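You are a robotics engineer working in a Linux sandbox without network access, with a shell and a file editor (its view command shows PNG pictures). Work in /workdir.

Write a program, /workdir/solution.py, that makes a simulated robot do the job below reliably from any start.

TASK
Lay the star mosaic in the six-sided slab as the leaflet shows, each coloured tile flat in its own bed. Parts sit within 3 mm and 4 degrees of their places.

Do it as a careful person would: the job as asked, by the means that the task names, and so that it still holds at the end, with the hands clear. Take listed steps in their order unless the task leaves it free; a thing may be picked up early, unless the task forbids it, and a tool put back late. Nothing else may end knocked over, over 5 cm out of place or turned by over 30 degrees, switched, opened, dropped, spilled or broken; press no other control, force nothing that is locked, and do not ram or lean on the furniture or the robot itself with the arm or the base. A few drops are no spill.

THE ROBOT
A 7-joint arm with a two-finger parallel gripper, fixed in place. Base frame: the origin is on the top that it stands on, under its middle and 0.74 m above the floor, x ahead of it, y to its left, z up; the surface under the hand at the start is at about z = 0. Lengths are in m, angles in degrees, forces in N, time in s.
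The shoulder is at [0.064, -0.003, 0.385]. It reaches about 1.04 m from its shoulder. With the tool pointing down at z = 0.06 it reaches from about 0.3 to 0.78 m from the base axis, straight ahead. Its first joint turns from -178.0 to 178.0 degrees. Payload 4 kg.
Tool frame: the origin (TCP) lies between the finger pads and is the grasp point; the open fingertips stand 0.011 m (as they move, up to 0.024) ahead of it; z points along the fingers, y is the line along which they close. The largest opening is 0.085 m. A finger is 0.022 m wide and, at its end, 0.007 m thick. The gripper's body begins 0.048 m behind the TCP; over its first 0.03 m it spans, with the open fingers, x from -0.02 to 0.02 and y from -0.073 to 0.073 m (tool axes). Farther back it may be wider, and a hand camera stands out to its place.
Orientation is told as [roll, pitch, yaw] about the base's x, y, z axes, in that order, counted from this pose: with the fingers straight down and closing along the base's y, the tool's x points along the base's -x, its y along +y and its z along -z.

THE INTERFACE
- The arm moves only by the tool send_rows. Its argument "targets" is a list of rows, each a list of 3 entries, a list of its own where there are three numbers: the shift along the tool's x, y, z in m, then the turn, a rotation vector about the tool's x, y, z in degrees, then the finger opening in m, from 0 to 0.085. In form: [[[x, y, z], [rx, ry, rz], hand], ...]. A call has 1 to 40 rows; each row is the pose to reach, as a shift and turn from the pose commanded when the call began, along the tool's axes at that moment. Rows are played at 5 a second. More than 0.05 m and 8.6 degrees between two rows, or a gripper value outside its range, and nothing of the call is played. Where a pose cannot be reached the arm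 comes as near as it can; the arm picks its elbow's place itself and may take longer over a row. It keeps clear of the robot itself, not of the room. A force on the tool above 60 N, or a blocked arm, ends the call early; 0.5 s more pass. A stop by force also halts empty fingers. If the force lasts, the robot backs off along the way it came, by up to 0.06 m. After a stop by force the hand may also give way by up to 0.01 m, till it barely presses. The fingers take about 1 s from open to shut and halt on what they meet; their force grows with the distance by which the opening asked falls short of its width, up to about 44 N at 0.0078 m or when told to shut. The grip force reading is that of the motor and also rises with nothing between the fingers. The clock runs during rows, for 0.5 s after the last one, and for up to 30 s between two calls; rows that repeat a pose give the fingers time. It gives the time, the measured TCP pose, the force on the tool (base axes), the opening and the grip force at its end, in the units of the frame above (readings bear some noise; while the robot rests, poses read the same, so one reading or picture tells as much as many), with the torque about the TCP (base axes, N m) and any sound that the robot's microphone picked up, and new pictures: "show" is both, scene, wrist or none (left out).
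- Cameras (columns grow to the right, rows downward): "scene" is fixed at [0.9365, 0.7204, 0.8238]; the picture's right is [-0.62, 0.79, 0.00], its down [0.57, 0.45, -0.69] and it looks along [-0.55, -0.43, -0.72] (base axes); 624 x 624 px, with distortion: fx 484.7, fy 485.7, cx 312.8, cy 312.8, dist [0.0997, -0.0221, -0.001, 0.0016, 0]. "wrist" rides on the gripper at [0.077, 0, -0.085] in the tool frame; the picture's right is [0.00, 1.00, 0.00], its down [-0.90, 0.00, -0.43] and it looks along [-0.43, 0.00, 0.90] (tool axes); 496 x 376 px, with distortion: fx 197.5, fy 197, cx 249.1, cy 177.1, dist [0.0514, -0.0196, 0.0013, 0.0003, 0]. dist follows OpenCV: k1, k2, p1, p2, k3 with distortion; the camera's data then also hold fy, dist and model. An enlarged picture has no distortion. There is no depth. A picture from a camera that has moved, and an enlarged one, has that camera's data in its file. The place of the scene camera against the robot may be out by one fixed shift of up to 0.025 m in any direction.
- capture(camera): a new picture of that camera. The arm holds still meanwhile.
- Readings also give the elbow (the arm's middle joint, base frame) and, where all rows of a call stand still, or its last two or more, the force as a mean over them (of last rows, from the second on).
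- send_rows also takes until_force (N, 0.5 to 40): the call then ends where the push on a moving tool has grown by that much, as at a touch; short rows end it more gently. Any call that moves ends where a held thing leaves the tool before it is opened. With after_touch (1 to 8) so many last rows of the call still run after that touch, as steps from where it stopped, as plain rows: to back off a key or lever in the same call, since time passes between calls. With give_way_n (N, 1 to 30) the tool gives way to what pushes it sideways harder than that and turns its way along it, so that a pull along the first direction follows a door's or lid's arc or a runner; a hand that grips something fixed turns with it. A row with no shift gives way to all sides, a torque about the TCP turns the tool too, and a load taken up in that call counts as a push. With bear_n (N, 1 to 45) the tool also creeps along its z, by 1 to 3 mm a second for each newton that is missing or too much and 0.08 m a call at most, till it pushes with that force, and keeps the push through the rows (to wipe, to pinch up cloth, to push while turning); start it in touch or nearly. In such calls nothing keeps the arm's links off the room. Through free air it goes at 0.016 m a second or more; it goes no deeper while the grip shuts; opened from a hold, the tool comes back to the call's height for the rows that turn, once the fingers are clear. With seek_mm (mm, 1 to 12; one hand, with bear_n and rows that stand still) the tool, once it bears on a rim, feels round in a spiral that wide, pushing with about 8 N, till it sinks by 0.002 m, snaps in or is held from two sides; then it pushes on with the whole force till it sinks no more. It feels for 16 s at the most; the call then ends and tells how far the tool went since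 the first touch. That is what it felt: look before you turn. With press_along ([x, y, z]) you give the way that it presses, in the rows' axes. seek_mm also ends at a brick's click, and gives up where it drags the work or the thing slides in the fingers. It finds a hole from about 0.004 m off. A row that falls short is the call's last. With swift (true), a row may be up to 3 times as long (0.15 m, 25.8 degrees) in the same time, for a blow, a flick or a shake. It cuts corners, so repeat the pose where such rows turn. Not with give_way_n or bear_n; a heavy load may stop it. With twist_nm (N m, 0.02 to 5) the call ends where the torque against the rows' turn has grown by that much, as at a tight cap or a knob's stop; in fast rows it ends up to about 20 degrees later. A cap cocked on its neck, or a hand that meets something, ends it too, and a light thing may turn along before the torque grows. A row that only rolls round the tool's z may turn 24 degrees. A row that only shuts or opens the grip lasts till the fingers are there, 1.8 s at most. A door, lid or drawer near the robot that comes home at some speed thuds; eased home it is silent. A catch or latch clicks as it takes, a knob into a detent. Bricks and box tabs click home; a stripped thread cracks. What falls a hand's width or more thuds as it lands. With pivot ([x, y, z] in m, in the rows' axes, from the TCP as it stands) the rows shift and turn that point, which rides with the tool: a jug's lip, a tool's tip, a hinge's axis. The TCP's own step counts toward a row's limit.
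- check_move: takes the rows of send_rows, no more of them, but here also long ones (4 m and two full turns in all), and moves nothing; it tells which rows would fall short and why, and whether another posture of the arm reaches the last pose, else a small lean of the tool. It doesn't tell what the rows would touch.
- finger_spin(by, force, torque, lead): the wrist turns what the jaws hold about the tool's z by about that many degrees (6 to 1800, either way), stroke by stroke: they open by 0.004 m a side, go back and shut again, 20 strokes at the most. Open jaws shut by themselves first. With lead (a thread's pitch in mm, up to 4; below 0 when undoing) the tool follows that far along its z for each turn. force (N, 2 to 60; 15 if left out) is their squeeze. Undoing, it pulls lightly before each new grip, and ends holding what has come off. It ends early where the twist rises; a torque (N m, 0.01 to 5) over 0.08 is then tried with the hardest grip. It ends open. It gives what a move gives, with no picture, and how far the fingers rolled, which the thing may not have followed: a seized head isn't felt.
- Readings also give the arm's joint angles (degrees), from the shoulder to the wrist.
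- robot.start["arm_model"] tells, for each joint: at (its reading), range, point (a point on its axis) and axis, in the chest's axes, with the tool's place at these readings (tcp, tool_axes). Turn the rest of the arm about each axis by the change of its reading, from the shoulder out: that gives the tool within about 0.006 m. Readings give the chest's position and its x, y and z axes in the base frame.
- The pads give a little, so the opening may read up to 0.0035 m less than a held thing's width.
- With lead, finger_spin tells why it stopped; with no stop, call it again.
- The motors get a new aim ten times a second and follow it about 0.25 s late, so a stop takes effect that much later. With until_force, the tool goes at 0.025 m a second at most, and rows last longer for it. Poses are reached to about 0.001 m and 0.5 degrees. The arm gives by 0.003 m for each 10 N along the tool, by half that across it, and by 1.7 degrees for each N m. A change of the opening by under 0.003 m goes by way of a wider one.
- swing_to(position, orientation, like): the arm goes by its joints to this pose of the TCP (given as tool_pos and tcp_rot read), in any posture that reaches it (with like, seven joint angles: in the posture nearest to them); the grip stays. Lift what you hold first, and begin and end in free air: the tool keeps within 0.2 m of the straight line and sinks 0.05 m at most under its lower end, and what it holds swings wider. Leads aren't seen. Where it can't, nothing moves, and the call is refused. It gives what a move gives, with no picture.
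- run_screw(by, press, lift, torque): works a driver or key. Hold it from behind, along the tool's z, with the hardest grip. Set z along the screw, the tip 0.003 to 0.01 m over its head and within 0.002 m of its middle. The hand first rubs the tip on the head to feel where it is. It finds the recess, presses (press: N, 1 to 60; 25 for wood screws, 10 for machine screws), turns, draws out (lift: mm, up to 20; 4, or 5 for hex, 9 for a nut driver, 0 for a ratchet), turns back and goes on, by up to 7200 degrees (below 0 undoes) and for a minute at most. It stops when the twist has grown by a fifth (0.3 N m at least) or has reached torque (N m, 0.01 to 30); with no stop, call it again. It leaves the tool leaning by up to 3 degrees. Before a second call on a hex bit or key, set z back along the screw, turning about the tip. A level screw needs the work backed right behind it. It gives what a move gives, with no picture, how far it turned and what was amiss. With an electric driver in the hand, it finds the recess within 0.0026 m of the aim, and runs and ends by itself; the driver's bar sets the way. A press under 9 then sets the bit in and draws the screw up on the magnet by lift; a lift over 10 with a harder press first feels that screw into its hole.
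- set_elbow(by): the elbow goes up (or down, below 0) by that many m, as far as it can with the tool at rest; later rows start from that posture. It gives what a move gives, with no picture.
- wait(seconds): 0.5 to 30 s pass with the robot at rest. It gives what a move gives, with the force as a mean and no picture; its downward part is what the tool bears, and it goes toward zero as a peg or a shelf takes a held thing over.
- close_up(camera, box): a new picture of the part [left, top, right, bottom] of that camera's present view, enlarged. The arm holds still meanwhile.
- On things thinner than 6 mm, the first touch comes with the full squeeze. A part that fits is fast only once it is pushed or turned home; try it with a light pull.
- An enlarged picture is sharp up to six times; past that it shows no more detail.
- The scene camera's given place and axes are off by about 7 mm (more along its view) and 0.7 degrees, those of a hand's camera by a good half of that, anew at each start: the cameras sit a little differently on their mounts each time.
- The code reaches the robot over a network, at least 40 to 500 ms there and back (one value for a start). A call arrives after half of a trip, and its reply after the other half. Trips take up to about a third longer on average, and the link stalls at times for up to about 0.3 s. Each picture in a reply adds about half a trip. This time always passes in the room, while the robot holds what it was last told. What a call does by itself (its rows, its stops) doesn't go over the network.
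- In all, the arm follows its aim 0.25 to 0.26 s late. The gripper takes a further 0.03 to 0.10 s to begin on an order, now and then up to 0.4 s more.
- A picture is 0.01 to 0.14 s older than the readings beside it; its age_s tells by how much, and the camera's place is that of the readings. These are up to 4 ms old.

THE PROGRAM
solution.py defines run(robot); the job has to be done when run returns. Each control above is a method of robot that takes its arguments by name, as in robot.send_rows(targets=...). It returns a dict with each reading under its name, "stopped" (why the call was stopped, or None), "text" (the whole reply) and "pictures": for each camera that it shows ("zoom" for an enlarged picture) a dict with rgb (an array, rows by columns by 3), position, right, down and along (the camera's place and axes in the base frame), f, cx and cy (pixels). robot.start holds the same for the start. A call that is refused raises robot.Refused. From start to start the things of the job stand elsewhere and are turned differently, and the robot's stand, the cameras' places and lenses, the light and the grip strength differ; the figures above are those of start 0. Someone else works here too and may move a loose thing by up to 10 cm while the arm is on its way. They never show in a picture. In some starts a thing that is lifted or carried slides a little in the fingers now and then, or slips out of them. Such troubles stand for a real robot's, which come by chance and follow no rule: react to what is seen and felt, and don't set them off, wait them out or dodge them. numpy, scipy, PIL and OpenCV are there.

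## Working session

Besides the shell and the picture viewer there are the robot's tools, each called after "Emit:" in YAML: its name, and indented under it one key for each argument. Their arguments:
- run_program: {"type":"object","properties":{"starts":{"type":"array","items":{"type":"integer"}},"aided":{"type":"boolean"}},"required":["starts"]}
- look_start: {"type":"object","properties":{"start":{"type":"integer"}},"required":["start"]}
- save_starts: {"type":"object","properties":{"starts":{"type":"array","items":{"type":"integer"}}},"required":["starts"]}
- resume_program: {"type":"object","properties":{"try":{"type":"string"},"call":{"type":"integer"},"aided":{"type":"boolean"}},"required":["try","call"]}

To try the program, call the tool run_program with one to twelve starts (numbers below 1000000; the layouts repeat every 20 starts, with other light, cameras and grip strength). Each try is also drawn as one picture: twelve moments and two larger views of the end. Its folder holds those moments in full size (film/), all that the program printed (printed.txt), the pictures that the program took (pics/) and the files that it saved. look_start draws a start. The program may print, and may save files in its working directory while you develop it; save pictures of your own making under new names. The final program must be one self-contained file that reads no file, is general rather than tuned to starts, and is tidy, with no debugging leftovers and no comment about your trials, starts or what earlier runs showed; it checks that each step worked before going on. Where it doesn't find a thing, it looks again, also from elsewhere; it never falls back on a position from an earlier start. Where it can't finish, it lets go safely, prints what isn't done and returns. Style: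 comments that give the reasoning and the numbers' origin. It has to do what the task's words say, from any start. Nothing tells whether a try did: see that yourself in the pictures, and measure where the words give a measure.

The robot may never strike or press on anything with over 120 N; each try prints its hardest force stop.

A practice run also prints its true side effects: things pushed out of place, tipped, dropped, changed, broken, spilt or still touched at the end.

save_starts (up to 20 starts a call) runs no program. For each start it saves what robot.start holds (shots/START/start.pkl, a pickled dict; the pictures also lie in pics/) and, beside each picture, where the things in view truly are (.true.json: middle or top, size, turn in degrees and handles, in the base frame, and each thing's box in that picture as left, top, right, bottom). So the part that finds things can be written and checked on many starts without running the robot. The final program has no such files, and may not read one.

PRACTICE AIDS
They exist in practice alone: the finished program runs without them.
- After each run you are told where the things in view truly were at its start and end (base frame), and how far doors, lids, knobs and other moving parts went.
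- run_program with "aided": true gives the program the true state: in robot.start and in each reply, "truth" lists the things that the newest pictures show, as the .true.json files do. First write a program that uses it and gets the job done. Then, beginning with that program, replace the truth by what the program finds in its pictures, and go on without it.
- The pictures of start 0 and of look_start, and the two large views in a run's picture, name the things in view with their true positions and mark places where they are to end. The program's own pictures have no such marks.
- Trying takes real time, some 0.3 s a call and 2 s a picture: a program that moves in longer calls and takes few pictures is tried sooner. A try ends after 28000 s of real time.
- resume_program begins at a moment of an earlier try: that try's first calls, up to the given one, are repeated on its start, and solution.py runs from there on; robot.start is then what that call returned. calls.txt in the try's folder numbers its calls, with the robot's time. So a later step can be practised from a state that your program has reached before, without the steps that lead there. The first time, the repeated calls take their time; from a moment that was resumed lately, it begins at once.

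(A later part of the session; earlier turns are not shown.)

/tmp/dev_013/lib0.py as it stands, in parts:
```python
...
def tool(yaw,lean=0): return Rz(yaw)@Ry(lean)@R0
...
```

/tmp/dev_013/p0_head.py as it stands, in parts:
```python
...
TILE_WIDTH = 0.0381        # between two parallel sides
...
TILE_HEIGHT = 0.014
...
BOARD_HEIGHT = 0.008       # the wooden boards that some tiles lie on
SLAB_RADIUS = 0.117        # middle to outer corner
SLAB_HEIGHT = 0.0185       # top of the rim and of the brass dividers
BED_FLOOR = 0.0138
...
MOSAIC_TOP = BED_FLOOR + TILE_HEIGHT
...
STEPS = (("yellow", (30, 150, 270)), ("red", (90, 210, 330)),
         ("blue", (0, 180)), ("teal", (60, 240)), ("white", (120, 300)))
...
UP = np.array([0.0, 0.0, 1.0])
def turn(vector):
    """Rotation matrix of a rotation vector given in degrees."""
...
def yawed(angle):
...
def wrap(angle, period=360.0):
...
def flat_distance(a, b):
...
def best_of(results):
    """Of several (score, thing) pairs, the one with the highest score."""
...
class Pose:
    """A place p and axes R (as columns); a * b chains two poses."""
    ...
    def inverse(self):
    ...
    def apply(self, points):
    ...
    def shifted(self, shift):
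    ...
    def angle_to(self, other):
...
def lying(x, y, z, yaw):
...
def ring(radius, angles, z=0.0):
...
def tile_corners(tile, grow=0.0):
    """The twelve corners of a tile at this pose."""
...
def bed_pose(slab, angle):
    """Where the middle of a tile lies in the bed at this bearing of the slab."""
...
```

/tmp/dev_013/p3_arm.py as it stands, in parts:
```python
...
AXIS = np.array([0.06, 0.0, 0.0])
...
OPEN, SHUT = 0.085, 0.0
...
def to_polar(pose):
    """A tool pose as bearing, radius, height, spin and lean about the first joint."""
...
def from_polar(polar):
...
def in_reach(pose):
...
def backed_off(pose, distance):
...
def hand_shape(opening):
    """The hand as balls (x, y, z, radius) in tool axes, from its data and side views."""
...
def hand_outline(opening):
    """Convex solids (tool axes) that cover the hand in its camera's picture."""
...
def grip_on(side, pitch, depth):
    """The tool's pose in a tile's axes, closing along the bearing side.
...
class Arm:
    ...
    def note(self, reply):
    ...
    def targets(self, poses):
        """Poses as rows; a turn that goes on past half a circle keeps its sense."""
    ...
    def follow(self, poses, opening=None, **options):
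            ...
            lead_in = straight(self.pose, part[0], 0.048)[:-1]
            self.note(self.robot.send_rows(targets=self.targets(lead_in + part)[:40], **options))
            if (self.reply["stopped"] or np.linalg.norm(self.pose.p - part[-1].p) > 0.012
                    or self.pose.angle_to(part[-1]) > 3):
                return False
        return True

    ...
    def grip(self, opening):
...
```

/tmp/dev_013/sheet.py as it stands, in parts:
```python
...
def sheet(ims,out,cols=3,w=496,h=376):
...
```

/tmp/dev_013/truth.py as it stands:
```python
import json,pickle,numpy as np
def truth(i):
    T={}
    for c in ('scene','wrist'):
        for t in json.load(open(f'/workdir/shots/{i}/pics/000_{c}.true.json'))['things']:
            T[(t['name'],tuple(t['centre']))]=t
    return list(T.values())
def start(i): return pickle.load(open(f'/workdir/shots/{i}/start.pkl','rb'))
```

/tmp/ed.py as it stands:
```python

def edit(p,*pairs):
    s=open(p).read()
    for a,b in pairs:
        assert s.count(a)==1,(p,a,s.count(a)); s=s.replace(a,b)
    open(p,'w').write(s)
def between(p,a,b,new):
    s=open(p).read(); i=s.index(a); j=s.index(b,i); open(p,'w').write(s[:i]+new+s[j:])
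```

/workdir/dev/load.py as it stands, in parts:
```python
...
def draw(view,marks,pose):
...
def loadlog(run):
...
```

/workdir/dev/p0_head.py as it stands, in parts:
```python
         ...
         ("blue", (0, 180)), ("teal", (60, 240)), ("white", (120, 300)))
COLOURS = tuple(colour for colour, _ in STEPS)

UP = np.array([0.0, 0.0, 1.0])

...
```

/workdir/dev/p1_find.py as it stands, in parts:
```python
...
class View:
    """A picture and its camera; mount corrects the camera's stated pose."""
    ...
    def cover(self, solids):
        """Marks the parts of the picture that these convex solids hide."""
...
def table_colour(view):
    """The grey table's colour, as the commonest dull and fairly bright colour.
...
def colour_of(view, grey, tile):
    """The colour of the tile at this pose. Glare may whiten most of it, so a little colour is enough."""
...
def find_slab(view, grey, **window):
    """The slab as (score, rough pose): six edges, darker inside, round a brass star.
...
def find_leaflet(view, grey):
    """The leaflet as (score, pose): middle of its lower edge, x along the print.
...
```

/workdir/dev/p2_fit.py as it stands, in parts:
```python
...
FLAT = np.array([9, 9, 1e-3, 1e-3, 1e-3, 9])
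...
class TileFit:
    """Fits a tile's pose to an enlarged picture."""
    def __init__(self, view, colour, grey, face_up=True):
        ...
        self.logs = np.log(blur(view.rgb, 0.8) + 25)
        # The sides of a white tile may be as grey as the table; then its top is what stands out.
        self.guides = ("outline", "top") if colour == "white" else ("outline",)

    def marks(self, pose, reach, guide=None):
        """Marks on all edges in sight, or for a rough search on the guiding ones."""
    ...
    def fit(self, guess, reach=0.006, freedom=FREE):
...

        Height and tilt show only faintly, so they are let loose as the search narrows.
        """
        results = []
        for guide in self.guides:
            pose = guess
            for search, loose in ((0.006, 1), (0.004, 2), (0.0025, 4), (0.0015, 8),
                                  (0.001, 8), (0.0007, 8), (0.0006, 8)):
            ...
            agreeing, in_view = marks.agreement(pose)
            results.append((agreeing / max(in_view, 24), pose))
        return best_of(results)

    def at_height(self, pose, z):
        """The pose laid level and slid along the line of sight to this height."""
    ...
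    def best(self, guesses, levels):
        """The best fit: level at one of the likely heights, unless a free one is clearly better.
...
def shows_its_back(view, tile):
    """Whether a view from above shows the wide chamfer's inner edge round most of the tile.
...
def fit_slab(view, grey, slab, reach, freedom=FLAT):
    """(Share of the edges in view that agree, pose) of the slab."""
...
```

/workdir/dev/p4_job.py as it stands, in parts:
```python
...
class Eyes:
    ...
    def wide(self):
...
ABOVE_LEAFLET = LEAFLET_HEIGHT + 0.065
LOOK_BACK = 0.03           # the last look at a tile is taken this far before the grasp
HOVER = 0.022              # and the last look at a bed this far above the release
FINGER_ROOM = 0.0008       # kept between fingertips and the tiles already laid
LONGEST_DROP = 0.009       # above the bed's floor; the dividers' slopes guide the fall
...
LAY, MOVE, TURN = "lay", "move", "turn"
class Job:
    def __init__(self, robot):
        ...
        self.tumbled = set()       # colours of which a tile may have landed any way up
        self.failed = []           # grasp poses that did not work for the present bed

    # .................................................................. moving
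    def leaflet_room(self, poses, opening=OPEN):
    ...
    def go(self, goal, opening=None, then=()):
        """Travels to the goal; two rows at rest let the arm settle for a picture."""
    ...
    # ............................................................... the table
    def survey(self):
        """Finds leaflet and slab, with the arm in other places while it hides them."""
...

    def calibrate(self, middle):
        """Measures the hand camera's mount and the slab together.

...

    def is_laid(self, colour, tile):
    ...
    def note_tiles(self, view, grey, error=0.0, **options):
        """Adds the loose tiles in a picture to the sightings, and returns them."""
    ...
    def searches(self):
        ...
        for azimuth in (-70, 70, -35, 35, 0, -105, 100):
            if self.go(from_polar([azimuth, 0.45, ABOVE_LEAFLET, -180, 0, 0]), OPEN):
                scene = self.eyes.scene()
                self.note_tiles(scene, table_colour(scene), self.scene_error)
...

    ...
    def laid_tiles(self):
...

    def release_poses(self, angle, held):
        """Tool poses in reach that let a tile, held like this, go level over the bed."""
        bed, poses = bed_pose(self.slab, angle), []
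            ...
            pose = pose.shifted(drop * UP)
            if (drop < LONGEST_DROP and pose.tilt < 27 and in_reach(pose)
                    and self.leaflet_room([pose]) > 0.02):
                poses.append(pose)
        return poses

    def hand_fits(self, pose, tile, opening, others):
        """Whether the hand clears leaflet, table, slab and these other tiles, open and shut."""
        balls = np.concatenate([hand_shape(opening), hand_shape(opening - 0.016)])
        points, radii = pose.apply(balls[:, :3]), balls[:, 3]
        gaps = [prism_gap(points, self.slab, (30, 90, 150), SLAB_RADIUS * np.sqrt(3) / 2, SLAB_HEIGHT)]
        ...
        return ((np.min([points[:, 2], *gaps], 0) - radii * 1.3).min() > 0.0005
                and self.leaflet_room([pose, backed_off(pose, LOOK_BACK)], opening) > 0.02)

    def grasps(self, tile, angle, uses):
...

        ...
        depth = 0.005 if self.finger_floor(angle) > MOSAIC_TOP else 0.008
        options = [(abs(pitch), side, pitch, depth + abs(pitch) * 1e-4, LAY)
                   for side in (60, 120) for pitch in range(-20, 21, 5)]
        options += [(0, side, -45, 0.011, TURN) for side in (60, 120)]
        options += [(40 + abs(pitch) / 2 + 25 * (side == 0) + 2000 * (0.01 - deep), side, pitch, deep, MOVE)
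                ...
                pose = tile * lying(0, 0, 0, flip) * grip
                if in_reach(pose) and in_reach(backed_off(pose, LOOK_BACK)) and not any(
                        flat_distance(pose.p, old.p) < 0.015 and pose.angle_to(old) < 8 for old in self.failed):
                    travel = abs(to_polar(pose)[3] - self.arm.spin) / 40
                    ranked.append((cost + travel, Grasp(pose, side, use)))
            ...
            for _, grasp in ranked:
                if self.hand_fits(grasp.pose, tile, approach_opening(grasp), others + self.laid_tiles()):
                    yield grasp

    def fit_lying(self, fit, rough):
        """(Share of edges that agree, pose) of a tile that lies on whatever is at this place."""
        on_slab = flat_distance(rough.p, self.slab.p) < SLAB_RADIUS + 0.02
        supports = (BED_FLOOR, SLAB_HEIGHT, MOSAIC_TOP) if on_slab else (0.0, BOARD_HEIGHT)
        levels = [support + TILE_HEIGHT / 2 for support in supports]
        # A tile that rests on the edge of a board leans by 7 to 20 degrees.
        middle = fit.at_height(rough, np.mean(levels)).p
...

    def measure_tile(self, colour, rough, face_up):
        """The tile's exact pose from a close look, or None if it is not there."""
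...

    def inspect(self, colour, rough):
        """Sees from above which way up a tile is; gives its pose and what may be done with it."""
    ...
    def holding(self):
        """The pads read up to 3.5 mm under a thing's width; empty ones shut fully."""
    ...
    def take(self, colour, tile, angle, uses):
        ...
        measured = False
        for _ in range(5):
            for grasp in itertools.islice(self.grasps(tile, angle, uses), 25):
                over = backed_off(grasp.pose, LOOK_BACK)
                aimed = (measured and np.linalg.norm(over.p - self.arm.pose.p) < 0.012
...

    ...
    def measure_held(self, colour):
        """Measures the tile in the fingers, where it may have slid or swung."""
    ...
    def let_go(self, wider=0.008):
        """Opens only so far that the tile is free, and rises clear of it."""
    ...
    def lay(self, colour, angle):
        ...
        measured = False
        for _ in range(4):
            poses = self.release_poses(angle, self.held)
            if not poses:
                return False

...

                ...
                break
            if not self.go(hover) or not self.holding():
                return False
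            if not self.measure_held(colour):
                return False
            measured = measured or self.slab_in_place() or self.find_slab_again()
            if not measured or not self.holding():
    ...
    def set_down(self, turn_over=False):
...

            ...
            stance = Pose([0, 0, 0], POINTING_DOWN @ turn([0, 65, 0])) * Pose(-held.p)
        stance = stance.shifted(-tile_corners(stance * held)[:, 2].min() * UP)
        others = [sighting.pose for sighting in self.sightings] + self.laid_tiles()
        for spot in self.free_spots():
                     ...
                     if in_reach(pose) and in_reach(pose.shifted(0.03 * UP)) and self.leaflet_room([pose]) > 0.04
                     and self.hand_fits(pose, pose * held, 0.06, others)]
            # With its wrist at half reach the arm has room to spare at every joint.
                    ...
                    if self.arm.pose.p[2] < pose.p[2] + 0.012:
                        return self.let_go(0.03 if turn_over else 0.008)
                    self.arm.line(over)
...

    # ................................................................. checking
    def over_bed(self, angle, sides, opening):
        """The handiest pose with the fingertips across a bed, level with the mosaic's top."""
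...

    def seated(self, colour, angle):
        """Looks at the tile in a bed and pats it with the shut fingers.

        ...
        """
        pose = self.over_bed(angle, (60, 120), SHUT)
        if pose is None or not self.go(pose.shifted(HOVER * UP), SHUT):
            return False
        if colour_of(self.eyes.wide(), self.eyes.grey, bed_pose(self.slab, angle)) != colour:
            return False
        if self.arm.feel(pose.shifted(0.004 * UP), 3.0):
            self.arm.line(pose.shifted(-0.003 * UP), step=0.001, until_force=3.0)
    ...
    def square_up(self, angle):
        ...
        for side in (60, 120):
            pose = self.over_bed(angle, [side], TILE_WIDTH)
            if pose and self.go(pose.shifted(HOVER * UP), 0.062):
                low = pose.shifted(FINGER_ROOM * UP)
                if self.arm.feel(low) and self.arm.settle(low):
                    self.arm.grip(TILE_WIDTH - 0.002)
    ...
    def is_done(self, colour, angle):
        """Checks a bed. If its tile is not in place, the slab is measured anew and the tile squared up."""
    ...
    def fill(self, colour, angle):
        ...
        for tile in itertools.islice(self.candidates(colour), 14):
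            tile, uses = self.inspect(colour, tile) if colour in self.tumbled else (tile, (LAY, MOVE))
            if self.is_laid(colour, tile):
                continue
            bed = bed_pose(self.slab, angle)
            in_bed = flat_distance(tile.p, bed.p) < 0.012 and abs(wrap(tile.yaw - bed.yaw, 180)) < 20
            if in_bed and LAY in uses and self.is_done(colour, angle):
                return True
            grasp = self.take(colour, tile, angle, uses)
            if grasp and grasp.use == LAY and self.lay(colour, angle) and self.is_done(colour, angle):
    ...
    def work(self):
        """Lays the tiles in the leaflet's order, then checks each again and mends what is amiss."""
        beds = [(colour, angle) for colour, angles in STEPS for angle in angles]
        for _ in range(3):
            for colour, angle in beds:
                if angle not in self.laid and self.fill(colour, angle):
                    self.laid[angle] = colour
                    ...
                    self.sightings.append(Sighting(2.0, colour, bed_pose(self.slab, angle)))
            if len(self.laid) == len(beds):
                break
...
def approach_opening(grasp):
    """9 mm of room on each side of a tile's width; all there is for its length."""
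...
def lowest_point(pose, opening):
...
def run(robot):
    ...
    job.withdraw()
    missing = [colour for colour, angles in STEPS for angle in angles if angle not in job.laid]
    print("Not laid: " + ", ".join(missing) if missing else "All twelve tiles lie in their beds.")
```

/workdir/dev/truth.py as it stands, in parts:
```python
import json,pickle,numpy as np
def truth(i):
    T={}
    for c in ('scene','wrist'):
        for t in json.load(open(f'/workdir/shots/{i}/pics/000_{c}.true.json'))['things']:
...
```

View /workdir/view/a.png

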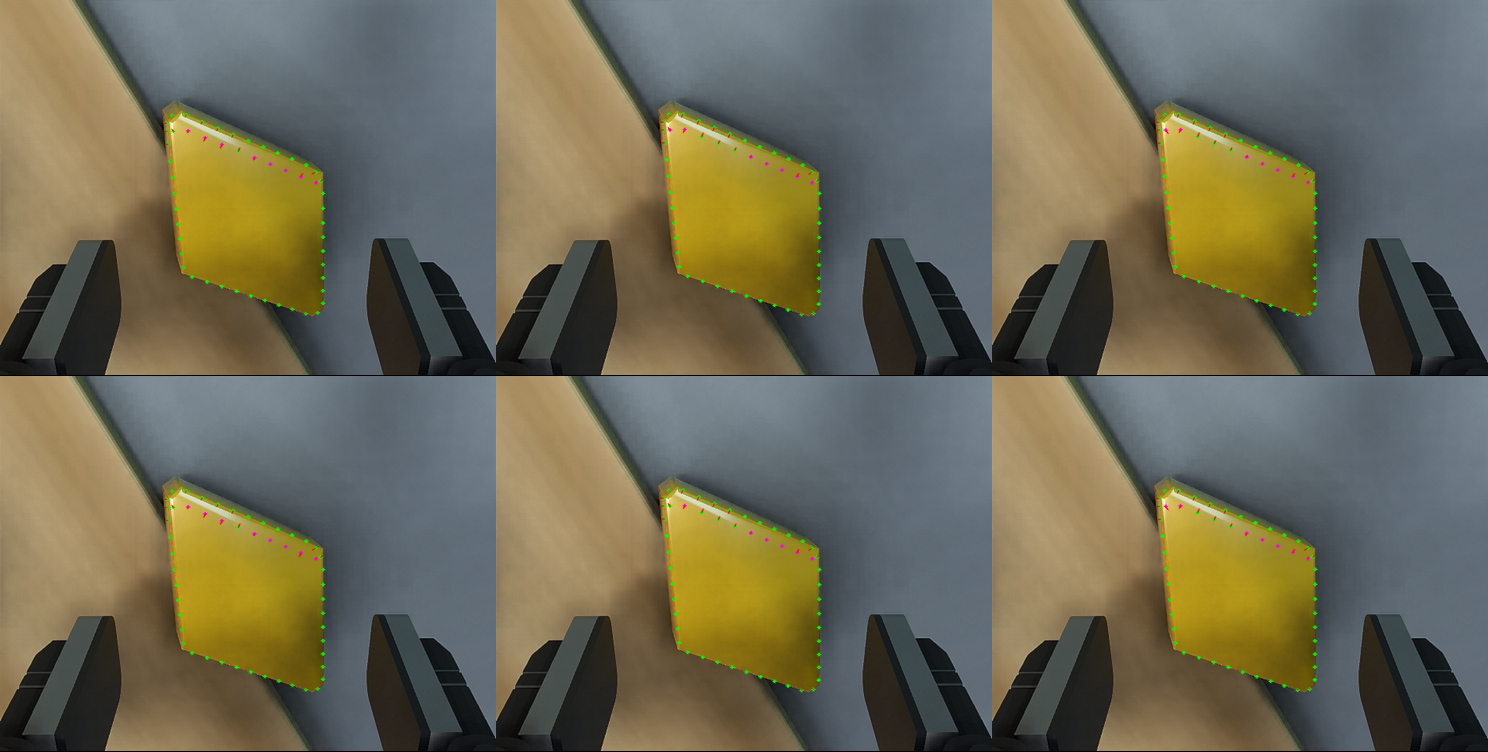

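```bash
cd /workdir && cp -r dev /tmp/dev_015 && cat > /tmp/e1.py <<'EOF'
exec(open('/tmp/ed.py').read())
edit('/workdir/dev/p2_fit.py',
('''        # The sides of a white tile may be as grey as the table; then its top is what stands out.
        self.guides = ("outline", "top") if colour == "white" else ("outline",)
''',''),
('''        Height and tilt show only faintly, so they are let loose as the search narrows.
        """
        results = []
        for guide in self.guides:
''','''        Height and tilt show only faintly, so they are let loose as the search narrows.
        A shaded side may be as grey as the table; then it is the top that stands out.
        """
        results = []
        for guide in ("outline", "top"):
'''),
('''            results.append((agreeing / max(in_view, 24), pose))
''','''            results.append((agreeing / max(in_view, 24), pose))
            if results[0][0] > 0.95:
                break
'''))
EOF
python /tmp/e1.py
cat > /tmp/t_reg.py <<'EOF'
import sys,re,importlib
from multiprocessing import Pool
src=sys.argv[1]
import pickle,glob,time
for f in ('p0_head','p1_find','p2_fit','p3_arm','p4_job'): exec(open(f'{src}/{f}.py').read())
def V(l):
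    p=dict(l['pic']); p['rgb']=cv2.imdecode(p['rgb'],1); p['position']=l['campos']; return View(p,Pose(*l['mount']))
class O: pass
def one(run):
    cv2.setNumThreads(1)
    f=open(run+'/log.pkl','rb'); D={}
    while True:
        try: l=pickle.load(f); D[l['n']]=l
        except EOFError: break
    out=[]; rng=np.random.default_rng(1); lines=open(run+'/out.txt').read().split('\n')
    for i,line in enumerate(lines):
        if line.startswith('fill'): colour=line.split()[1]
        m=re.search(r'best -> \(([\d.]+),<(\S+) (\S+) (\S+) y(\S+) t(\S+)>\) #(\d+)',line)
        if not m: continue
        l=D[int(m[7])]; p=np.array([float(m[k]) for k in (2,3,4)])/1000
        T=[t for t in l['truth'] if t['name']==colour+' tile']
        if not T: continue
        t=min(T,key=lambda t:np.linalg.norm(t['centre']-p))
        j=Job.__new__(Job); j.slab=Pose(*l['slab']); j.laid=l['laid']; j.arm=O(); j.arm.pose=Pose(*l['tool']); j.eyes=O(); j.eyes.grey=l['grey']; v=V(l); j.eyes.zoom=lambda *a: v
        t0=time.process_time()
        if 'measure_held' in lines[i+1]:
            j.held=Pose(*l['held']); s=float(j.measure_held(colour)); q=j.arm.pose*j.held; kind='held'
        else:
            yaw=min((t['yaw']+k*30 for k in range(6)),key=lambda y:abs(wrap(y-float(m[5]),180)))
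            rough=lying(*(np.array(t['centre'][:2])+rng.normal(0,0.0015,2)),0.009 if t['centre'][2]<0.018 else t['centre'][2],yaw+rng.normal(0,3))
            s,q=j.fit_lying(TileFit(v,colour,l['grey']),rough); kind='lying'
        out.append((run[-12:],l['n'],kind,colour,s,((q.p-t['centre'])*1000).round(1),round(q.tilt,1),t['tilt'],time.process_time()-t0))
    return out
if __name__=='__main__':
    runs=sorted(r for a in sys.argv[2:] for r in glob.glob(f'/workdir/runs/{a}*'))
    R=sum(Pool(8).map(one,runs),[])
    bad=[r for r in R if r[4]<0.7 or np.hypot(*r[5][:2])>2 or abs(r[5][2])>2.5 or abs(r[6]-r[7])>5]
    for r in bad: print(*r[:4],'%.2f'%r[4],*r[5:8])
    print(len(R),'bad',len(bad),'cpu mean %.2f max %.1f'%(np.mean([r[8] for r in R]),max(r[8] for r in R)))
EOF
nproc; export OMP_NUM_THREADS=1 OPENBLAS_NUM_THREADS=1; time python /tmp/t_reg.py /tmp/dev_015 014 015; time python /tmp/t_reg.py /workdir/dev 014 015
```

```text
2
014_start121 21 lying yellow 0.76 [4.3 2.3 0.7] 12.9 0
014_start121 50 lying blue 0.84 [-2.6 -4.4 -4. ] 0.0 12
014_start123 28 held red 1.00 [-0.2 -1.6 -3.8] 20.3 0
014_start123 36 lying red 0.92 [0.1 0.6 0.5] 0.0 7
014_start123 37 lying red 0.88 [-0.6  0.8  0.5] 0.0 7
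014_start123 57 lying blue 0.90 [ 0.8 -0.1 -6.9] 18.0 33
014_start123 58 lying blue 0.90 [ 4.9 -0.7 -3.9] 15.3 33
014_start129 28 lying red 0.29 [  0.1   2.1 -12. ] 0.0 90
014_start129 30 lying red 1.00 [-0.3 -0.3  0. ] 1.3 180
014_start129 31 lying red 0.88 [-0.3  0.3  0. ] 0.0 180
014_start129 44 lying red 0.98 [ 0.1 -0.2  0. ] 5.2 0
014_start129 51 lying red 1.00 [-0.1 -0.1  0. ] 5.1 0
014_start129 61 lying red 0.95 [-1.5  0.6 -2.2] 0.0 8
014_start130 75 lying teal 0.94 [ 0.4 -1.3  0.9] 26.7 32
014_start130 78 lying teal 0.87 [ 0.2 -2.5  1.1] 18.9 32
014_start130 80 lying teal 0.87 [ 1.  -0.3 -3.5] 1.9 32
014_start130 81 lying teal 0.88 [ 0.1 -0.8  1.3] 14.0 32
014_start130 83 lying teal 0.85 [ 0.3 -3.6  0.7] 14.2 32
014_start130 87 lying teal 0.80 [0.6 0.6 2.6] 21.1 32
014_start130 88 lying teal 0.85 [ 0.2 -3.5  0.7] 14.2 32
014_start130 93 lying teal 0.95 [ 2.  -0.9 -3.4] 2.0 0
014_start132 19 lying yellow 0.95 [-0.5 -0.  -1.3] 5.5 0
014_start132 46 lying blue 0.92 [ 2.6 -3.  -1.6] 15.9 9
014_start132 47 lying blue 0.91 [1.5 0.4 3. ] 0.0 9
014_start133 35 lying red 0.66 [-3.1 -3.9  7.5] 0.0 47
014_start133 37 lying red 0.66 [ 0.   0.2 -2.6] 26.4 47
014_start133 51 lying red 0.92 [-0.4  0.4 -8. ] 0.0 0
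015_start124 76 lying teal 0.95 [-0.1 -0.1 -2.2] 6.0 0
015_start126 38 lying yellow 0.75 [-2.1 -4.1 -5. ] 0.0 15
015_start126 43 lying yellow 0.89 [-1.  -1.6 13.8] 0.0 0
015_start126 44 lying yellow 0.88 [ 6.3  3.8 -0.2] 0.0 0
015_start126 47 lying yellow 0.97 [-0.6 -0.7 11.3] 0.4 0
015_start126 48 lying yellow 0.87 [ 6.   3.5 -0.2] 0.0 0
015_start126 50 lying yellow 0.98 [ 4.2  2.4 -0.8] 4.4 0
015_start126 53 lying yellow 0.97 [-1.3 -1.  13.8] 0.0 0
015_start126 54 lying yellow 0.96 [-2.8 -1.3 -0.9] 3.0 0
015_start126 56 lying yellow 1.00 [0.3 1.2 4.5] 0.0 0
015_start126 57 lying yellow 0.97 [-2.3 -1.1 -0.8] 2.7 0
015_start126 59 lying yellow 1.00 [0.4 1.3 4.5] 0.0 0
015_start126 60 lying yellow 0.93 [ 5.8  3.6 -0.2] 0.0 0
015_start126 77 lying yellow 1.00 [-0.8  0.  -0.5] 8.5 0
015_start134 26 lying yellow 0.98 [-0.7 -0.   0.1] 5.6 0
015_start137 26 lying red 0.98 [-0.9 -0.1 -1.2] 12.9 18
015_start137 59 lying teal 0.24 [  1.9   2.2 -12. ] 0.0 90
015_start137 61 lying teal 0.95 [ 0.  -0.1  0. ] 8.5 180
015_start137 62 lying teal 0.87 [-1.  -0.5  0. ] 5.0 180
015_start137 63 lying teal 0.91 [-3.  -0.9  0. ] 1.9 180
015_start137 79 lying white 0.94 [-0.1 -1.8  0.9] 14.6 20
015_start137 80 held white 1.00 [-0.1  1.7  1.3] 14.6 2
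015_start137 85 lying white 0.97 [0.3 0.1 0. ] 0.0 180
015_start137 86 lying white 1.00 [-0.8 -1.5  0. ] 1.2 180
015_start138 11 lying yellow 0.37 [9.8 2.8 8. ] 0.0 0
015_start138 72 held teal 1.00 [-1.   1.2  2.6] 0.0 6
015_start138 84 lying white 1.00 [-0.6  0.3  0. ] 0.0 180
015_start138 85 lying white 0.87 [-0.6  0.6  0. ] 0.0 180
015_start138 86 lying white 1.00 [-1.1 -1.2  0. ] 2.5 180
015_start138 87 lying white 1.00 [-0.1  0.6  0. ] 0.0 180
015_start138 90 lying white 0.95 [-0.5 -0.1  0. ] 0.0 180
015_start138 91 lying white 0.98 [1.9 2.  0. ] 1.4 180
587 bad 59 cpu mean 0.13 max 1.0
014_start121 21 lying yellow 0.80 [5.6 6.9 5. ] 12.0 0
014_start123 36 lying red 0.92 [0.1 0.6 0.5] 0.0 7
014_start123 37 lying red 0.88 [-0.6  0.8  0.5] 0.0 7
014_start123 57 lying blue 0.90 [ 0.8 -0.1 -6.9] 18.0 33
014_start123 58 lying blue 0.90 [ 4.9 -0.7 -3.9] 15.3 33
014_start129 28 lying red 0.29 [  0.1   2.1 -12. ] 0.0 90
014_start129 30 lying red 1.00 [-0.3 -0.3  0. ] 1.3 180
014_start129 31 lying red 0.88 [-0.3  0.3  0. ] 0.0 180
014_start129 51 lying red 1.00 [-0.1 -0.1  0. ] 5.1 0
014_start129 61 lying red 0.95 [-1.5  0.6 -2.2] 0.0 8
014_start130 75 lying teal 0.94 [ 0.4 -1.3  0.9] 26.7 32
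014_start130 80 lying teal 0.89 [ 1.4 -0.5 -3.4] 4.3 32
014_start130 83 lying teal 0.85 [ 0.3 -3.6  0.7] 14.2 32
014_start130 87 lying teal 0.80 [0.6 0.6 2.6] 21.1 32
014_start130 88 lying teal 0.85 [ 0.2 -3.5  0.7] 14.2 32
014_start130 93 lying teal 0.95 [ 2.  -0.9 -3.4] 2.0 0
014_start132 19 lying yellow 0.95 [-0.5 -0.  -1.3] 5.5 0
014_start132 47 lying blue 0.91 [1.5 0.4 3. ] 0.0 9
014_start133 35 lying red 0.66 [-3.1 -3.9  7.5] 0.0 47
014_start133 37 lying red 0.71 [-4.7 -5.2 12.2] 14.0 47
014_start133 51 lying red 0.92 [-0.4  0.4 -8. ] 0.0 0
015_start124 46 lying blue 0.86 [-1.9  0.2 -5. ] 0.0 18
015_start124 76 lying teal 0.95 [-0.1 -0.1 -2.2] 6.0 0
015_start126 39 held yellow 1.00 [-3.9 -1.9 -3.7] 10.9 15
015_start126 43 lying yellow 0.89 [-1.  -1.6 13.8] 0.0 0
015_start126 47 lying yellow 0.97 [-0.6 -0.7 11.3] 0.4 0
015_start126 53 lying yellow 0.97 [-1.3 -1.  13.8] 0.0 0
015_start126 56 lying yellow 1.00 [0.3 1.2 4.5] 0.0 0
015_start126 59 lying yellow 1.00 [0.4 1.3 4.5] 0.0 0
015_start126 77 lying yellow 1.00 [-0.8  0.  -0.5] 8.5 0
015_start134 26 lying yellow 0.98 [-0.7 -0.   0.1] 5.6 0
015_start137 26 lying red 0.98 [-0.9 -0.1 -1.2] 12.9 18
015_start137 59 lying teal 0.24 [  1.9   2.2 -12. ] 0.0 90
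015_start137 61 lying teal 0.95 [-0.1 -0.5  0. ] 5.6 180
015_start137 62 lying teal 0.87 [-1.  -0.5  0. ] 5.0 180
015_start137 63 lying teal 0.81 [1.6 0.2 0. ] 0.0 180
015_start137 79 lying white 0.94 [-0.1 -1.8  0.9] 14.6 20
015_start137 80 held white 1.00 [-0.1  1.7  1.3] 14.6 2
015_start137 85 lying white 0.97 [0.3 0.1 0. ] 0.0 180
015_start137 86 lying white 1.00 [-0.8 -1.5  0. ] 1.2 180
015_start138 11 lying yellow 0.37 [9.8 2.8 8. ] 0.0 0
015_start138 72 held teal 1.00 [-1.1  1.2  2.6] 0.0 6
015_start138 84 lying white 1.00 [-0.6  0.3  0. ] 0.0 180
015_start138 85 lying white 0.87 [-0.6  0.6  0. ] 0.0 180
015_start138 86 lying white 1.00 [-1.1 -1.2  0. ] 2.5 180
015_start138 87 lying white 1.00 [-0.1  0.6  0. ] 0.0 180
015_start138 90 lying white 0.95 [-0.5 -0.1  0. ] 0.0 180
015_start138 91 lying white 0.98 [1.9 2.  0. ] 1.4 180
587 bad 48 cpu mean 0.17 max 0.9
real	0m45.022s
user	1m16.957s
sys	0m6.464s

real	0m52.926s
user	1m39.820s
sys	0m3.588s
```

```bash
cd /workdir && cat > /tmp/t_mv.py <<'EOF'
exec(open('/workdir/dev/load.py').read())
import re
for run in sorted(glob.glob('/workdir/runs/01[345]*')):
    D=loadlog(run.split('/')[-1]); last={}; msgs=[]
    for n,l in D.items():
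        for t in l['truth'] or []:
            if 'tile' in t['name']: continue
            c=np.array(t.get('centre') or t.get('top')); k=t['name']
            if k in last and np.linalg.norm(c-last[k][0])>0.002 and 'board' not in k: msgs.append((n,k,((c-last[k][0])*1000).round().tolist(),t.get('yaw'),last[k][1]))
            last[k]=(c,t.get('yaw'))
    o=open(run+'/out.txt').read()
    a=re.search(r'  calibrate \[\s*(\S+)\s+(\S+)',o); b=re.search(r'calibrate -> .*?>,<(\S+) (\S+)',o)
    print(run[-12:],sorted(last) if run.endswith('120') else '',msgs[:5],'scene err',round(float(a[1])*1000-float(b[1])),round(float(a[2])*1000-float(b[2])), 'slab r',round(np.hypot(float(b[1])-60,float(b[2]))))
EOF
python /tmp/t_mv.py; ls runs/015_start126
```

```text
013_start120 ['mosaic leaflet', 'six-sided slab'] [] scene err -15 0 slab r 340
013_start122  [] scene err 12 -21 slab r 340
013_start124  [] scene err -16 10 slab r 327
013_start126  [] scene err 3 22 slab r 372
013_start127  [] scene err 9 3 slab r 328
013_start128  [] scene err -17 -5 slab r 307
014_start121  [] scene err 4 4 slab r 324
014_start123  [] scene err 6 5 slab r 413
014_start125  [] scene err -1 8 slab r 377
014_start129  [] scene err 2 -11 slab r 344
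014_start130  [] scene err 1 -2 slab r 396
014_start131  [] scene err 3 -3 slab r 340
014_start132  [] scene err -4 -10 slab r 322
014_start133  [] scene err 9 -9 slab r 340
015_start124  [] scene err -16 10 slab r 327
015_start126  [(7, 'six-sided slab', [-55.0, 17.0, 0.0], 90.0, 90.0)] scene err 58 5 slab r 346
015_start134  [] scene err -5 12 slab r 317
015_start135  [] scene err -7 4 slab r 335
015_start136  [] scene err -12 -19 slab r 407
015_start137  [] scene err 4 -11 slab r 295
015_start138  [] scene err -2 -2 slab r 480
015_start139  [] scene err 3 5 slab r 266
calls.txt
film
film.png
log.pkl
out.txt
pics
printed.txt
solution.py
```

```bash
cd /workdir && cat > /tmp/e2.py <<'EOF'
exec(open('/tmp/ed.py').read())
J='/workdir/dev/p4_job.py'
between(J,'    def survey(self):','    def calibrate(self, middle):','''    def stand_aside(self, azimuth):
        """Raises the arm at this bearing, which leaves the rest of the table in the fixed camera's view."""
        return self.go(from_polar([azimuth, 0.4, ABOVE_LEAFLET, -160, 0, 0]), OPEN)

    def survey(self):
        """Finds leaflet, slab and tiles, with the arm in other places while it hides them."""
        scenes, leaflets, slabs = [View(self.robot.start["pictures"]["scene"])], [], []
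        for azimuth in (-50, 55, -95, 0):
            if self.stand_aside(azimuth):
                scenes.append(self.eyes.scene())
            for scene in scenes[len(slabs):]:
                leaflets.append(find_leaflet(scene, table_colour(scene)))
                slabs.append(find_slab(scene, table_colour(scene)))
            leaflet, slab = best_of(leaflets), best_of(slabs)
            if leaflet[0] > 0.66 and slab[0] > 0.6:
                break
        if leaflet[0] < 0.57 or slab[0] < 0.4:
            return False
        self.leaflet = leaflet[1]
        if not self.calibrate(slab[1].p):
            return False
        # The slab shows how far off the fixed camera is. It may have been moved before or
        # after it was measured, so it is looked at once more and the smaller error counts.
        self.stand_aside(azimuth)
        scenes.append(self.eyes.scene())
        _, again = find_slab(scenes[-1], table_colour(scenes[-1]))
        self.scene_error = min(slab[1].p - self.slab.p, again.p - self.slab.p, key=np.linalg.norm)
        self.leaflet = self.leaflet.shifted(-self.scene_error)
        # The slab has six equal corners; the mosaic is laid as the leaflet's reader sees it.
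        self.slab = lying(*self.slab.p, self.leaflet.yaw + wrap(self.slab.yaw - self.leaflet.yaw, 60))
        for scene in scenes:
            self.note_tiles(scene, table_colour(scene), self.scene_error)
        return True

''')
edit(J,
('''            if self.go(from_polar([azimuth, 0.45, ABOVE_LEAFLET, -180, 0, 0]), OPEN):
''','''            if self.stand_aside(azimuth):
'''),
('''        self.failed = []           # grasp poses that did not work for the present bed
''','''        self.failed = []           # tool poses that did not work for the present bed
'''),
('''    def release_poses(self, angle, held):
''','''    def leans(self, angle):
        """How the hand may lean at a bed, least first. Only by the robot's stand does it need much."""
        most = 20 if flat_distance(bed_pose(self.slab, angle).p, AXIS) > 0.18 else 35
        return sorted(range(-most, most + 1, 5), key=abs)

    def has_failed(self, pose):
        return any(flat_distance(pose.p, old.p) < 0.015 and pose.angle_to(old) < 8 for old in self.failed)

    def release_poses(self, angle, held):
'''),
('''            if (drop < LONGEST_DROP and pose.tilt < 27 and in_reach(pose)
                    and self.leaflet_room([pose]) > 0.02):
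''','''            if (drop < LONGEST_DROP and pose.tilt < max(self.leans(angle)) + 7 and in_reach(pose)
                    and self.leaflet_room([pose]) > 0.02 and not self.has_failed(pose)):
'''),
('''        options = [(abs(pitch), side, pitch, depth + abs(pitch) * 1e-4, LAY)
                   for side in (60, 120) for pitch in range(-20, 21, 5)]
''','''        options = [(abs(pitch), side, pitch, depth + min(abs(pitch), 20) * 1e-4, LAY)
                   for side in (60, 120) for pitch in self.leans(angle)]
'''),
('''                if in_reach(pose) and in_reach(backed_off(pose, LOOK_BACK)) and not any(
                        flat_distance(pose.p, old.p) < 0.015 and pose.angle_to(old) < 8 for old in self.failed):
''','''                if in_reach(pose) and in_reach(backed_off(pose, LOOK_BACK)) and not self.has_failed(pose):
'''),
('''        on_slab = flat_distance(rough.p, self.slab.p) < SLAB_RADIUS + 0.02
        supports = (BED_FLOOR, SLAB_HEIGHT, MOSAIC_TOP) if on_slab else (0.0, BOARD_HEIGHT)
        levels = [support + TILE_HEIGHT / 2 for support in supports]
''','''        levels = [support + TILE_HEIGHT / 2 for support in self.supports(rough)]
'''),
('''    def fit_lying(self, fit, rough):
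''','''    def in_bed(self, tile, angle):
        bed = bed_pose(self.slab, angle)
        return flat_distance(tile.p, bed.p) < 0.012 and abs(wrap(tile.yaw - bed.yaw, 180)) < 20

    def supports(self, tile):
        """The heights of all that a tile at this place may be lying on."""
        beyond = flat_distance(tile.p, self.slab.p) - SLAB_RADIUS
        heights = [0.0, BOARD_HEIGHT] if beyond > -0.005 else []
        if beyond < 0.01:
            heights.append(SLAB_HEIGHT)
        if any(self.in_bed(tile, angle) for _, angle in BEDS if angle not in self.laid):
            heights.append(BED_FLOOR)
        elif any(flat_distance(tile.p, other.p) < 0.05 for other in self.laid_tiles()):
            heights.append(MOSAIC_TOP)
        return heights

    def fit_lying(self, fit, rough):
'''),
('''        for _ in range(4):
            poses = self.release_poses(angle, self.held)
''','''        for _ in range(5):
            poses = self.release_poses(angle, self.held)
'''),
('''            if not self.go(hover) or not self.holding():
                return False
            if not self.measure_held(colour):
                return False
''','''            arrived = self.go(hover)
            if not self.holding() or arrived and not self.measure_held(colour):
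                return False
            if not arrived:
                self.failed.append(release)
                continue
'''),
('''        stance = stance.shifted(-tile_corners(stance * held)[:, 2].min() * UP)
''','''        # Where the fingertips reach below the tile, it has to fall the rest.
        openings = (self.arm.gap, min(self.arm.gap + (0.03 if turn_over else 0.008), OPEN))
        stance = stance.shifted(-min(tile_corners(stance * held)[:, 2].min(),
                                     lowest_point(stance, self.arm.gap) - 0.001) * UP)
'''),
('''self.hand_fits(pose, pose * held, 0.06, others)]''','''self.hand_fits(pose, pose * held, openings, others)]'''),
('''                        return self.let_go(0.03 if turn_over else 0.008)''','''                        return self.let_go(openings[1] - openings[0])'''),
('''    def hand_fits(self, pose, tile, opening, others):
        """Whether the hand clears leaflet, table, slab and these other tiles, open and shut."""
        balls = np.concatenate([hand_shape(opening), hand_shape(opening - 0.016)])
''','''    def hand_fits(self, pose, tile, openings, others):
        """Whether the hand, at each opening, clears leaflet, table, slab and these other tiles."""
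        balls = np.concatenate([hand_shape(opening) for opening in openings])
'''),
('''backed_off(pose, LOOK_BACK)], opening) > 0.02)''','''backed_off(pose, LOOK_BACK)], max(openings)) > 0.02)'''),
('''                if self.hand_fits(grasp.pose, tile, approach_opening(grasp), others + self.laid_tiles()):
''','''                openings = (approach_opening(grasp), approach_opening(grasp) - 0.016)
                if self.hand_fits(grasp.pose, tile, openings, others + self.laid_tiles()):
'''),
('''        pose = self.over_bed(angle, (60, 120), SHUT)
        if pose is None or not self.go(pose.shifted(HOVER * UP), SHUT):
            return False
        if colour_of(self.eyes.wide(), self.eyes.grey, bed_pose(self.slab, angle)) != colour:
            return False
''','''        pose = self.hover_over(angle, (60, 120), SHUT)
        if pose is None or colour_of(self.eyes.wide(), self.eyes.grey, bed_pose(self.slab, angle)) != colour:
            return False
'''),
('''            pose = self.over_bed(angle, [side], TILE_WIDTH)
            if pose and self.go(pose.shifted(HOVER * UP), 0.062):
                low = pose.shifted(FINGER_ROOM * UP)
''','''            pose = self.hover_over(angle, [side], TILE_WIDTH)
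            if pose:
                self.arm.grip(0.062)
                low = pose.shifted(FINGER_ROOM * UP)
'''),
('''            tile, uses = self.inspect(colour, tile) if colour in self.tumbled else (tile, (LAY, MOVE))
            if self.is_laid(colour, tile):
                continue
            bed = bed_pose(self.slab, angle)
            in_bed = flat_distance(tile.p, bed.p) < 0.012 and abs(wrap(tile.yaw - bed.yaw, 180)) < 20
            if in_bed and LAY in uses and self.is_done(colour, angle):
                return True
''','''            tile, uses = self.inspect(colour, tile) if colour in self.tumbled else (tile, (LAY, MOVE))
            if self.is_laid(colour, tile):
                continue
            if self.in_bed(tile, angle) and LAY in uses and self.is_done(colour, angle):
                return True
'''),
('''        beds = [(colour, angle) for colour, angles in STEPS for angle in angles]
        for _ in range(3):
            for colour, angle in beds:
                if angle not in''','''        for _ in range(3):
            for colour, angle in BEDS:
                if angle not in'''),
('''            for colour, angle in beds:
                if angle in self.laid and''','''            for colour, angle in BEDS:
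                if angle in self.laid and'''),
('len(beds)','len(BEDS)'),
('''[colour for colour, angles in STEPS for angle in angles if angle not in job.laid]''','''[colour for colour, angle in BEDS if angle not in job.laid]'''),
)
between(J,'    def over_bed(self','    def seated(self','''    def hover_over(self, angle, sides, opening):
        """Brings the fingertips over a bed, across one of these sides of its tile.

        Gives the pose in which they are level with the mosaic's top, or None.
        """
        for pitch in self.leans(angle):
            poses = [pose for side in sides
                     for pose in self.release_poses(angle, grip_on(side, pitch, 0.005).inverse())]
            for pose in sorted(poses, key=lambda pose: abs(to_polar(pose)[3] - self.arm.spin)):
                pose = pose.shifted((MOSAIC_TOP - lowest_point(pose, opening)) * UP)
                if self.go(pose.shifted(HOVER * UP), opening):
                    return pose
        return None

''')
edit('/workdir/dev/p0_head.py',('''COLOURS = tuple(colour for colour, _ in STEPS)
''','''COLOURS = tuple(colour for colour, _ in STEPS)
BEDS = tuple((colour, angle) for colour, angles in STEPS for angle in angles)
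'''))
edit('/workdir/dev/p3_arm.py',('''            self.note(self.robot.send_rows(targets=self.targets(lead_in + part)[:40], **options))
''','''            try:
                self.note(self.robot.send_rows(targets=self.targets(lead_in + part)[:40], **options))
            except self.robot.Refused:
                return False
'''))
EOF
python /tmp/e2.py && sed -i 's/self.hand_fits(p,p\*held,0.06/XX/' /tmp/t_sd.py && export OMP_NUM_THREADS=1 && python /tmp/t_reg.py /workdir/dev 015_start126 014_start130 014_start133 014_start123
cat > /tmp/t_b.py <<'EOF'
exec(open('/workdir/dev/load.py').read())
D=loadlog('015_start126'); ims=[]
for n in (43,47,53,56,59):
    l=D[n]; j=Job.__new__(Job); j.slab=Pose(*l['slab']); j.laid=l['laid']; v=V(l)
    fit=TileFit(v,'yellow',l['grey']); s,t=j.fit_lying(fit,lying(0.255,0.227,0.009,60))
    print(n,round(s,2),(t.p*1000).round(1),round(t.tilt,1),shows_its_back(v,t), '| bed', [round(x,2) if not isinstance(x,Pose) else (x.p*1000).round(1) for x in fit.fit(bed_pose(j.slab,150),0.001,FLAT)], shows_its_back(v,bed_pose(j.slab,150)))
    ims.append(draw(v,[fit.marks(t,0.001)],t))
sheet(ims[:3],'/workdir/view/a.png',3,496,376)
EOF
python /tmp/t_b.py
```

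```text
014_start123 36 lying red 0.92 [0.1 0.6 0.5] 0.0 7
014_start123 37 lying red 0.88 [-0.6  0.8  0.5] 0.0 7
014_start123 57 lying blue 0.90 [ 0.8 -0.1 -6.9] 18.0 33
014_start123 58 lying blue 0.90 [ 4.9 -0.7 -3.9] 15.3 33
014_start130 73 lying teal 0.84 [-0.3 -0.7 -8. ] 0.0 32
014_start130 75 lying teal 0.94 [ 0.4 -1.3  0.9] 26.6 32
014_start130 81 lying teal 0.89 [0.3 0.2 0.7] 26.9 32
014_start130 83 lying teal 0.83 [ 0.1 -2.4  1.6] 13.0 32
014_start130 84 lying teal 0.86 [ 0.4 -0.4  0. ] 0.0 32
014_start130 87 lying teal 0.83 [-0.1 -1.1 -2.1] 24.9 32
014_start130 93 lying teal 0.95 [ 2.  -0.9 -3.4] 2.0 0
014_start133 35 lying red 0.66 [-3.1 -3.9  7.5] 0.0 47
014_start133 37 lying red 0.61 [ -0.3   0.9 -11. ] 0.0 47
014_start133 51 lying red 0.92 [-0.4  0.4 -8. ] 0.0 0
015_start126 39 held yellow 1.00 [-3.9 -1.9 -3.7] 10.9 15
015_start126 43 lying yellow 0.97 [-0.1 -0.6  9.3] 6.3 0
015_start126 45 lying yellow 1.00 [2.8 2.2 4.5] 0.0 0
015_start126 47 lying yellow 1.00 [-0.6 -0.4 10.8] 4.7 0
015_start126 53 lying yellow 0.95 [ 0.3 -0.7  4.5] 0.0 0
015_start126 56 lying yellow 1.00 [0.3 1.2 4.5] 0.0 0
015_start126 59 lying yellow 1.00 [0.4 1.3 4.5] 0.0 0
015_start126 77 lying yellow 1.00 [-0.8  0.  -0.5] 8.5 0
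190 bad 22 cpu mean 0.18 max 1.1
43 0.97 [257.4 228.7  32. ] 4.6 True | bed [np.float64(0.87), array([257.8, 229.9,  20.8])] False
47 0.97 [257.4 229.3  32.3] 0.5 True | bed [np.float64(0.97), array([257.8, 230. ,  20.8])] False
53 1.0 [257.2 229.7  32.2] 0.6 True | bed [np.float64(1.0), array([257.8, 230.2,  20.8])] False
56 0.97 [257.4 229.5  32.1] 0.5 True | bed [np.float64(1.0), array([257.7, 230.1,  20.8])] False
59 1.0 [257.4 229.5  31.9] 0.6 True | bed [np.float64(0.97), array([257.9, 230.3,  20.8])] False
```

View /workdir/view/a.png

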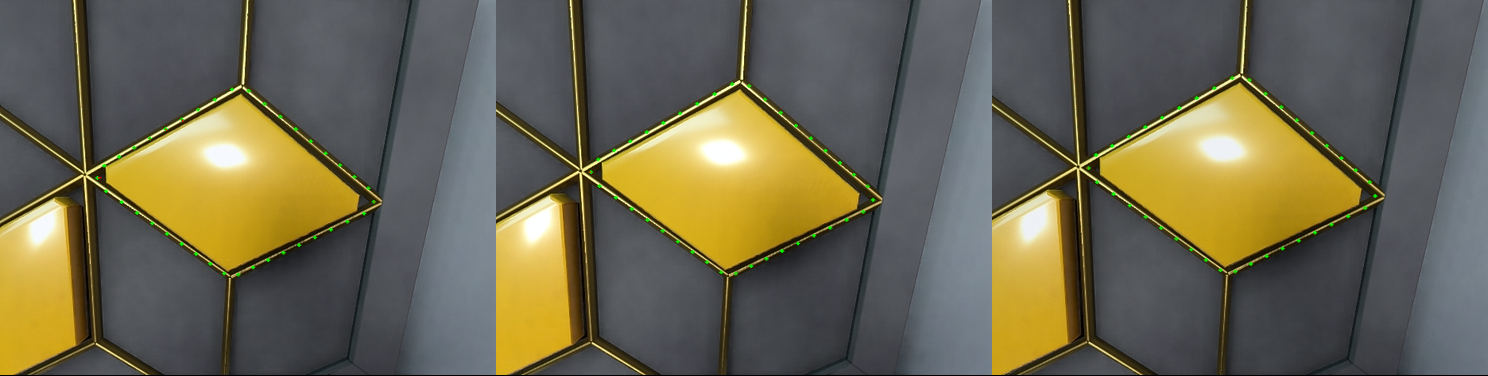

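```bash
cd /workdir && cat > /tmp/e3.py <<'EOF'
exec(open('/tmp/ed.py').read())
J='/workdir/dev/p4_job.py'
between(J,'    def supports(self, tile):','    def measure_tile(self','''    def fit_lying(self, fit, rough):
        """(Share of edges that agree, pose) of a tile that lies on whatever is at this place."""
        beyond = flat_distance(rough.p, self.slab.p) - SLAB_RADIUS
        supports = [0.0, BOARD_HEIGHT] * (beyond > -0.005) + [SLAB_HEIGHT] * (beyond < 0.01)
        beds = [bed_pose(self.slab, angle) for _, angle in BEDS if self.in_bed(rough, angle)]
        if beds:
            # A wide search would take the brass round a bed for part of its tile.
            share, tile = fit.fit(beds[0], 0.001, FLAT)
            if share > 0.85:
                return share, tile
            supports.append(BED_FLOOR)
        if any(flat_distance(rough.p, tile.p) < 0.05 for tile in self.laid_tiles()):
            supports.append(MOSAIC_TOP)
        levels = [support + TILE_HEIGHT / 2 for support in supports]
        # A tile that rests on the edge of a board leans by 7 to 20 degrees.
        middle = fit.at_height(rough, np.mean(levels)).p
        guesses = [rough] + [Pose(middle, turn(ring(13, hinge)) @ yawed(rough.yaw)) for hinge in range(0, 360, 60)]
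        share, tile = fit.best(guesses, levels)
        return share, tile.shifted(max(TILE_HEIGHT / 2 - tile.p[2], 0) * UP)

''')
edit(J,('''        supports = [0.0, BOARD_HEIGHT] * (beyond > -0.005) + [SLAB_HEIGHT] * (beyond < 0.01)
''','''        supports = [0.0, BOARD_HEIGHT] if beyond > -0.005 else []
        if beyond < 0.01:
            supports.append(SLAB_HEIGHT)
'''))
EOF
python /tmp/e3.py; export OMP_NUM_THREADS=1; python /tmp/t_reg.py /workdir/dev 015_start126 014_start130 014_start133 014_start123
cat > /tmp/t_sp.py <<'EOF'
exec(open('/workdir/dev/load.py').read())
import re
rng=np.random.default_rng(0); good=[]; wrong=[]
for run in ('015_start134','015_start139','014_start129','015_start138'):
    D=loadlog(run); o=open(f'/workdir/runs/{run}/out.txt').read()
    for m in re.finditer(r'measure_held -> True.*\n\s*fit_slab -> .*#(\d+)',o):
        l=D[int(m[1])]; slab=Pose(*l['slab']); tool=Pose(*l['tool'])
        def share(s):
            v=V(l).cover([tool.apply(x) for x in hand_outline(l['gap'])]+[tile_corners(bed_pose(s,a),0.003) for a in l['laid']]+[tile_corners(tool*Pose(*l['held']),0.004)])
            q,p=fit_slab(v,l['grey'],s,0.0015); return q,flat_distance(p.p,s.p)*1000
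        good.append(share(slab))
        shifts=[ring(rng.uniform(0.02,0.1),rng.uniform(0,360)) for _ in range(8)]+[ring(r,slab.yaw+a+30*(r>0.06)) for r in (0.05,0.0866) for a in range(0,360,60)]+[ring(r,rng.uniform(0,360)) for r in (0.003,0.005,0.008)]
        wrong+=[(*share(slab.shifted(s)),np.linalg.norm(s)*1000,len(l['laid'])) for s in shifts]
good=np.array(good); wrong=np.array(wrong)
print('good share',np.sort(good[:,0])[:8].round(2),'dist',np.sort(good[:,1])[-8:].round(2))
for name,k in (('random',(wrong[:,2]>10)&(abs(wrong[:,2]-50)>.01)&(abs(wrong[:,2]-86.6)>.01)),('lattice',(abs(wrong[:,2]-50)<.01)|(abs(wrong[:,2]-86.6)<.01)),('3',abs(wrong[:,2]-3)<.01),('5',abs(wrong[:,2]-5)<.01),('8',abs(wrong[:,2]-8)<.01)):
    w=wrong[k]; print(name,len(w),'share top',np.sort(w[:,0])[-8:].round(2),'pass .45:',(w[:,0]>0.45).sum(),'pass .6&1.5mm',((w[:,0]>0.6)&(w[:,1]<1.5)).sum())
EOF
python /tmp/t_sp.py
```

```text
014_start123 36 lying red 0.92 [0.1 0.6 0.5] 0.0 7
014_start123 37 lying red 0.88 [-0.6  0.8  0.5] 0.0 7
014_start123 57 lying blue 0.90 [ 0.8 -0.1 -6.9] 18.0 33
014_start123 58 lying blue 0.90 [ 4.9 -0.7 -3.9] 15.3 33
014_start130 73 lying teal 0.84 [-0.3 -0.7 -8. ] 0.0 32
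014_start130 75 lying teal 0.94 [ 0.4 -1.3  0.9] 26.6 32
014_start130 81 lying teal 0.89 [0.3 0.2 0.7] 26.9 32
014_start130 83 lying teal 0.83 [ 0.1 -2.4  1.6] 13.0 32
014_start130 84 lying teal 0.86 [ 0.4 -0.4  0. ] 0.0 32
014_start130 87 lying teal 0.83 [-0.1 -1.1 -2.1] 24.9 32
014_start130 93 lying teal 0.95 [ 2.  -0.9 -3.4] 2.0 0
014_start133 35 lying red 0.66 [-3.1 -3.9  7.5] 0.0 47
014_start133 37 lying red 0.61 [ -0.3   0.9 -11. ] 0.0 47
014_start133 51 lying red 0.92 [-0.4  0.4 -8. ] 0.0 0
015_start126 39 held yellow 1.00 [-3.9 -1.9 -3.7] 10.9 15
015_start126 77 lying yellow 1.00 [-0.8  0.  -0.5] 8.5 0
190 bad 16 cpu mean 0.14 max 0.8
good share [0.6  0.82 0.85 0.88 0.9  0.9  0.91 0.92] dist [0.47 0.47 0.52 0.58 0.58 0.59 0.86 1.23]
random 384 share top [0.39 0.4  0.41 0.43 0.43 0.44 0.46 0.52] pass .45: 2 pass .6&1.5mm 0
lattice 576 share top [0.5  0.5  0.51 0.51 0.52 0.52 0.55 0.55] pass .45: 15 pass .6&1.5mm 0
3 48 share top [0.95 0.96 0.97 0.97 0.98 0.99 1.   1.  ] pass .45: 31 pass .6&1.5mm 4
5 48 share top [0.51 0.53 0.54 0.6  0.62 0.62 0.66 0.86] pass .45: 14 pass .6&1.5mm 3
8 48 share top [0.47 0.47 0.48 0.49 0.51 0.54 0.55 0.58] pass .45: 8 pass .6&1.5mm 0
```

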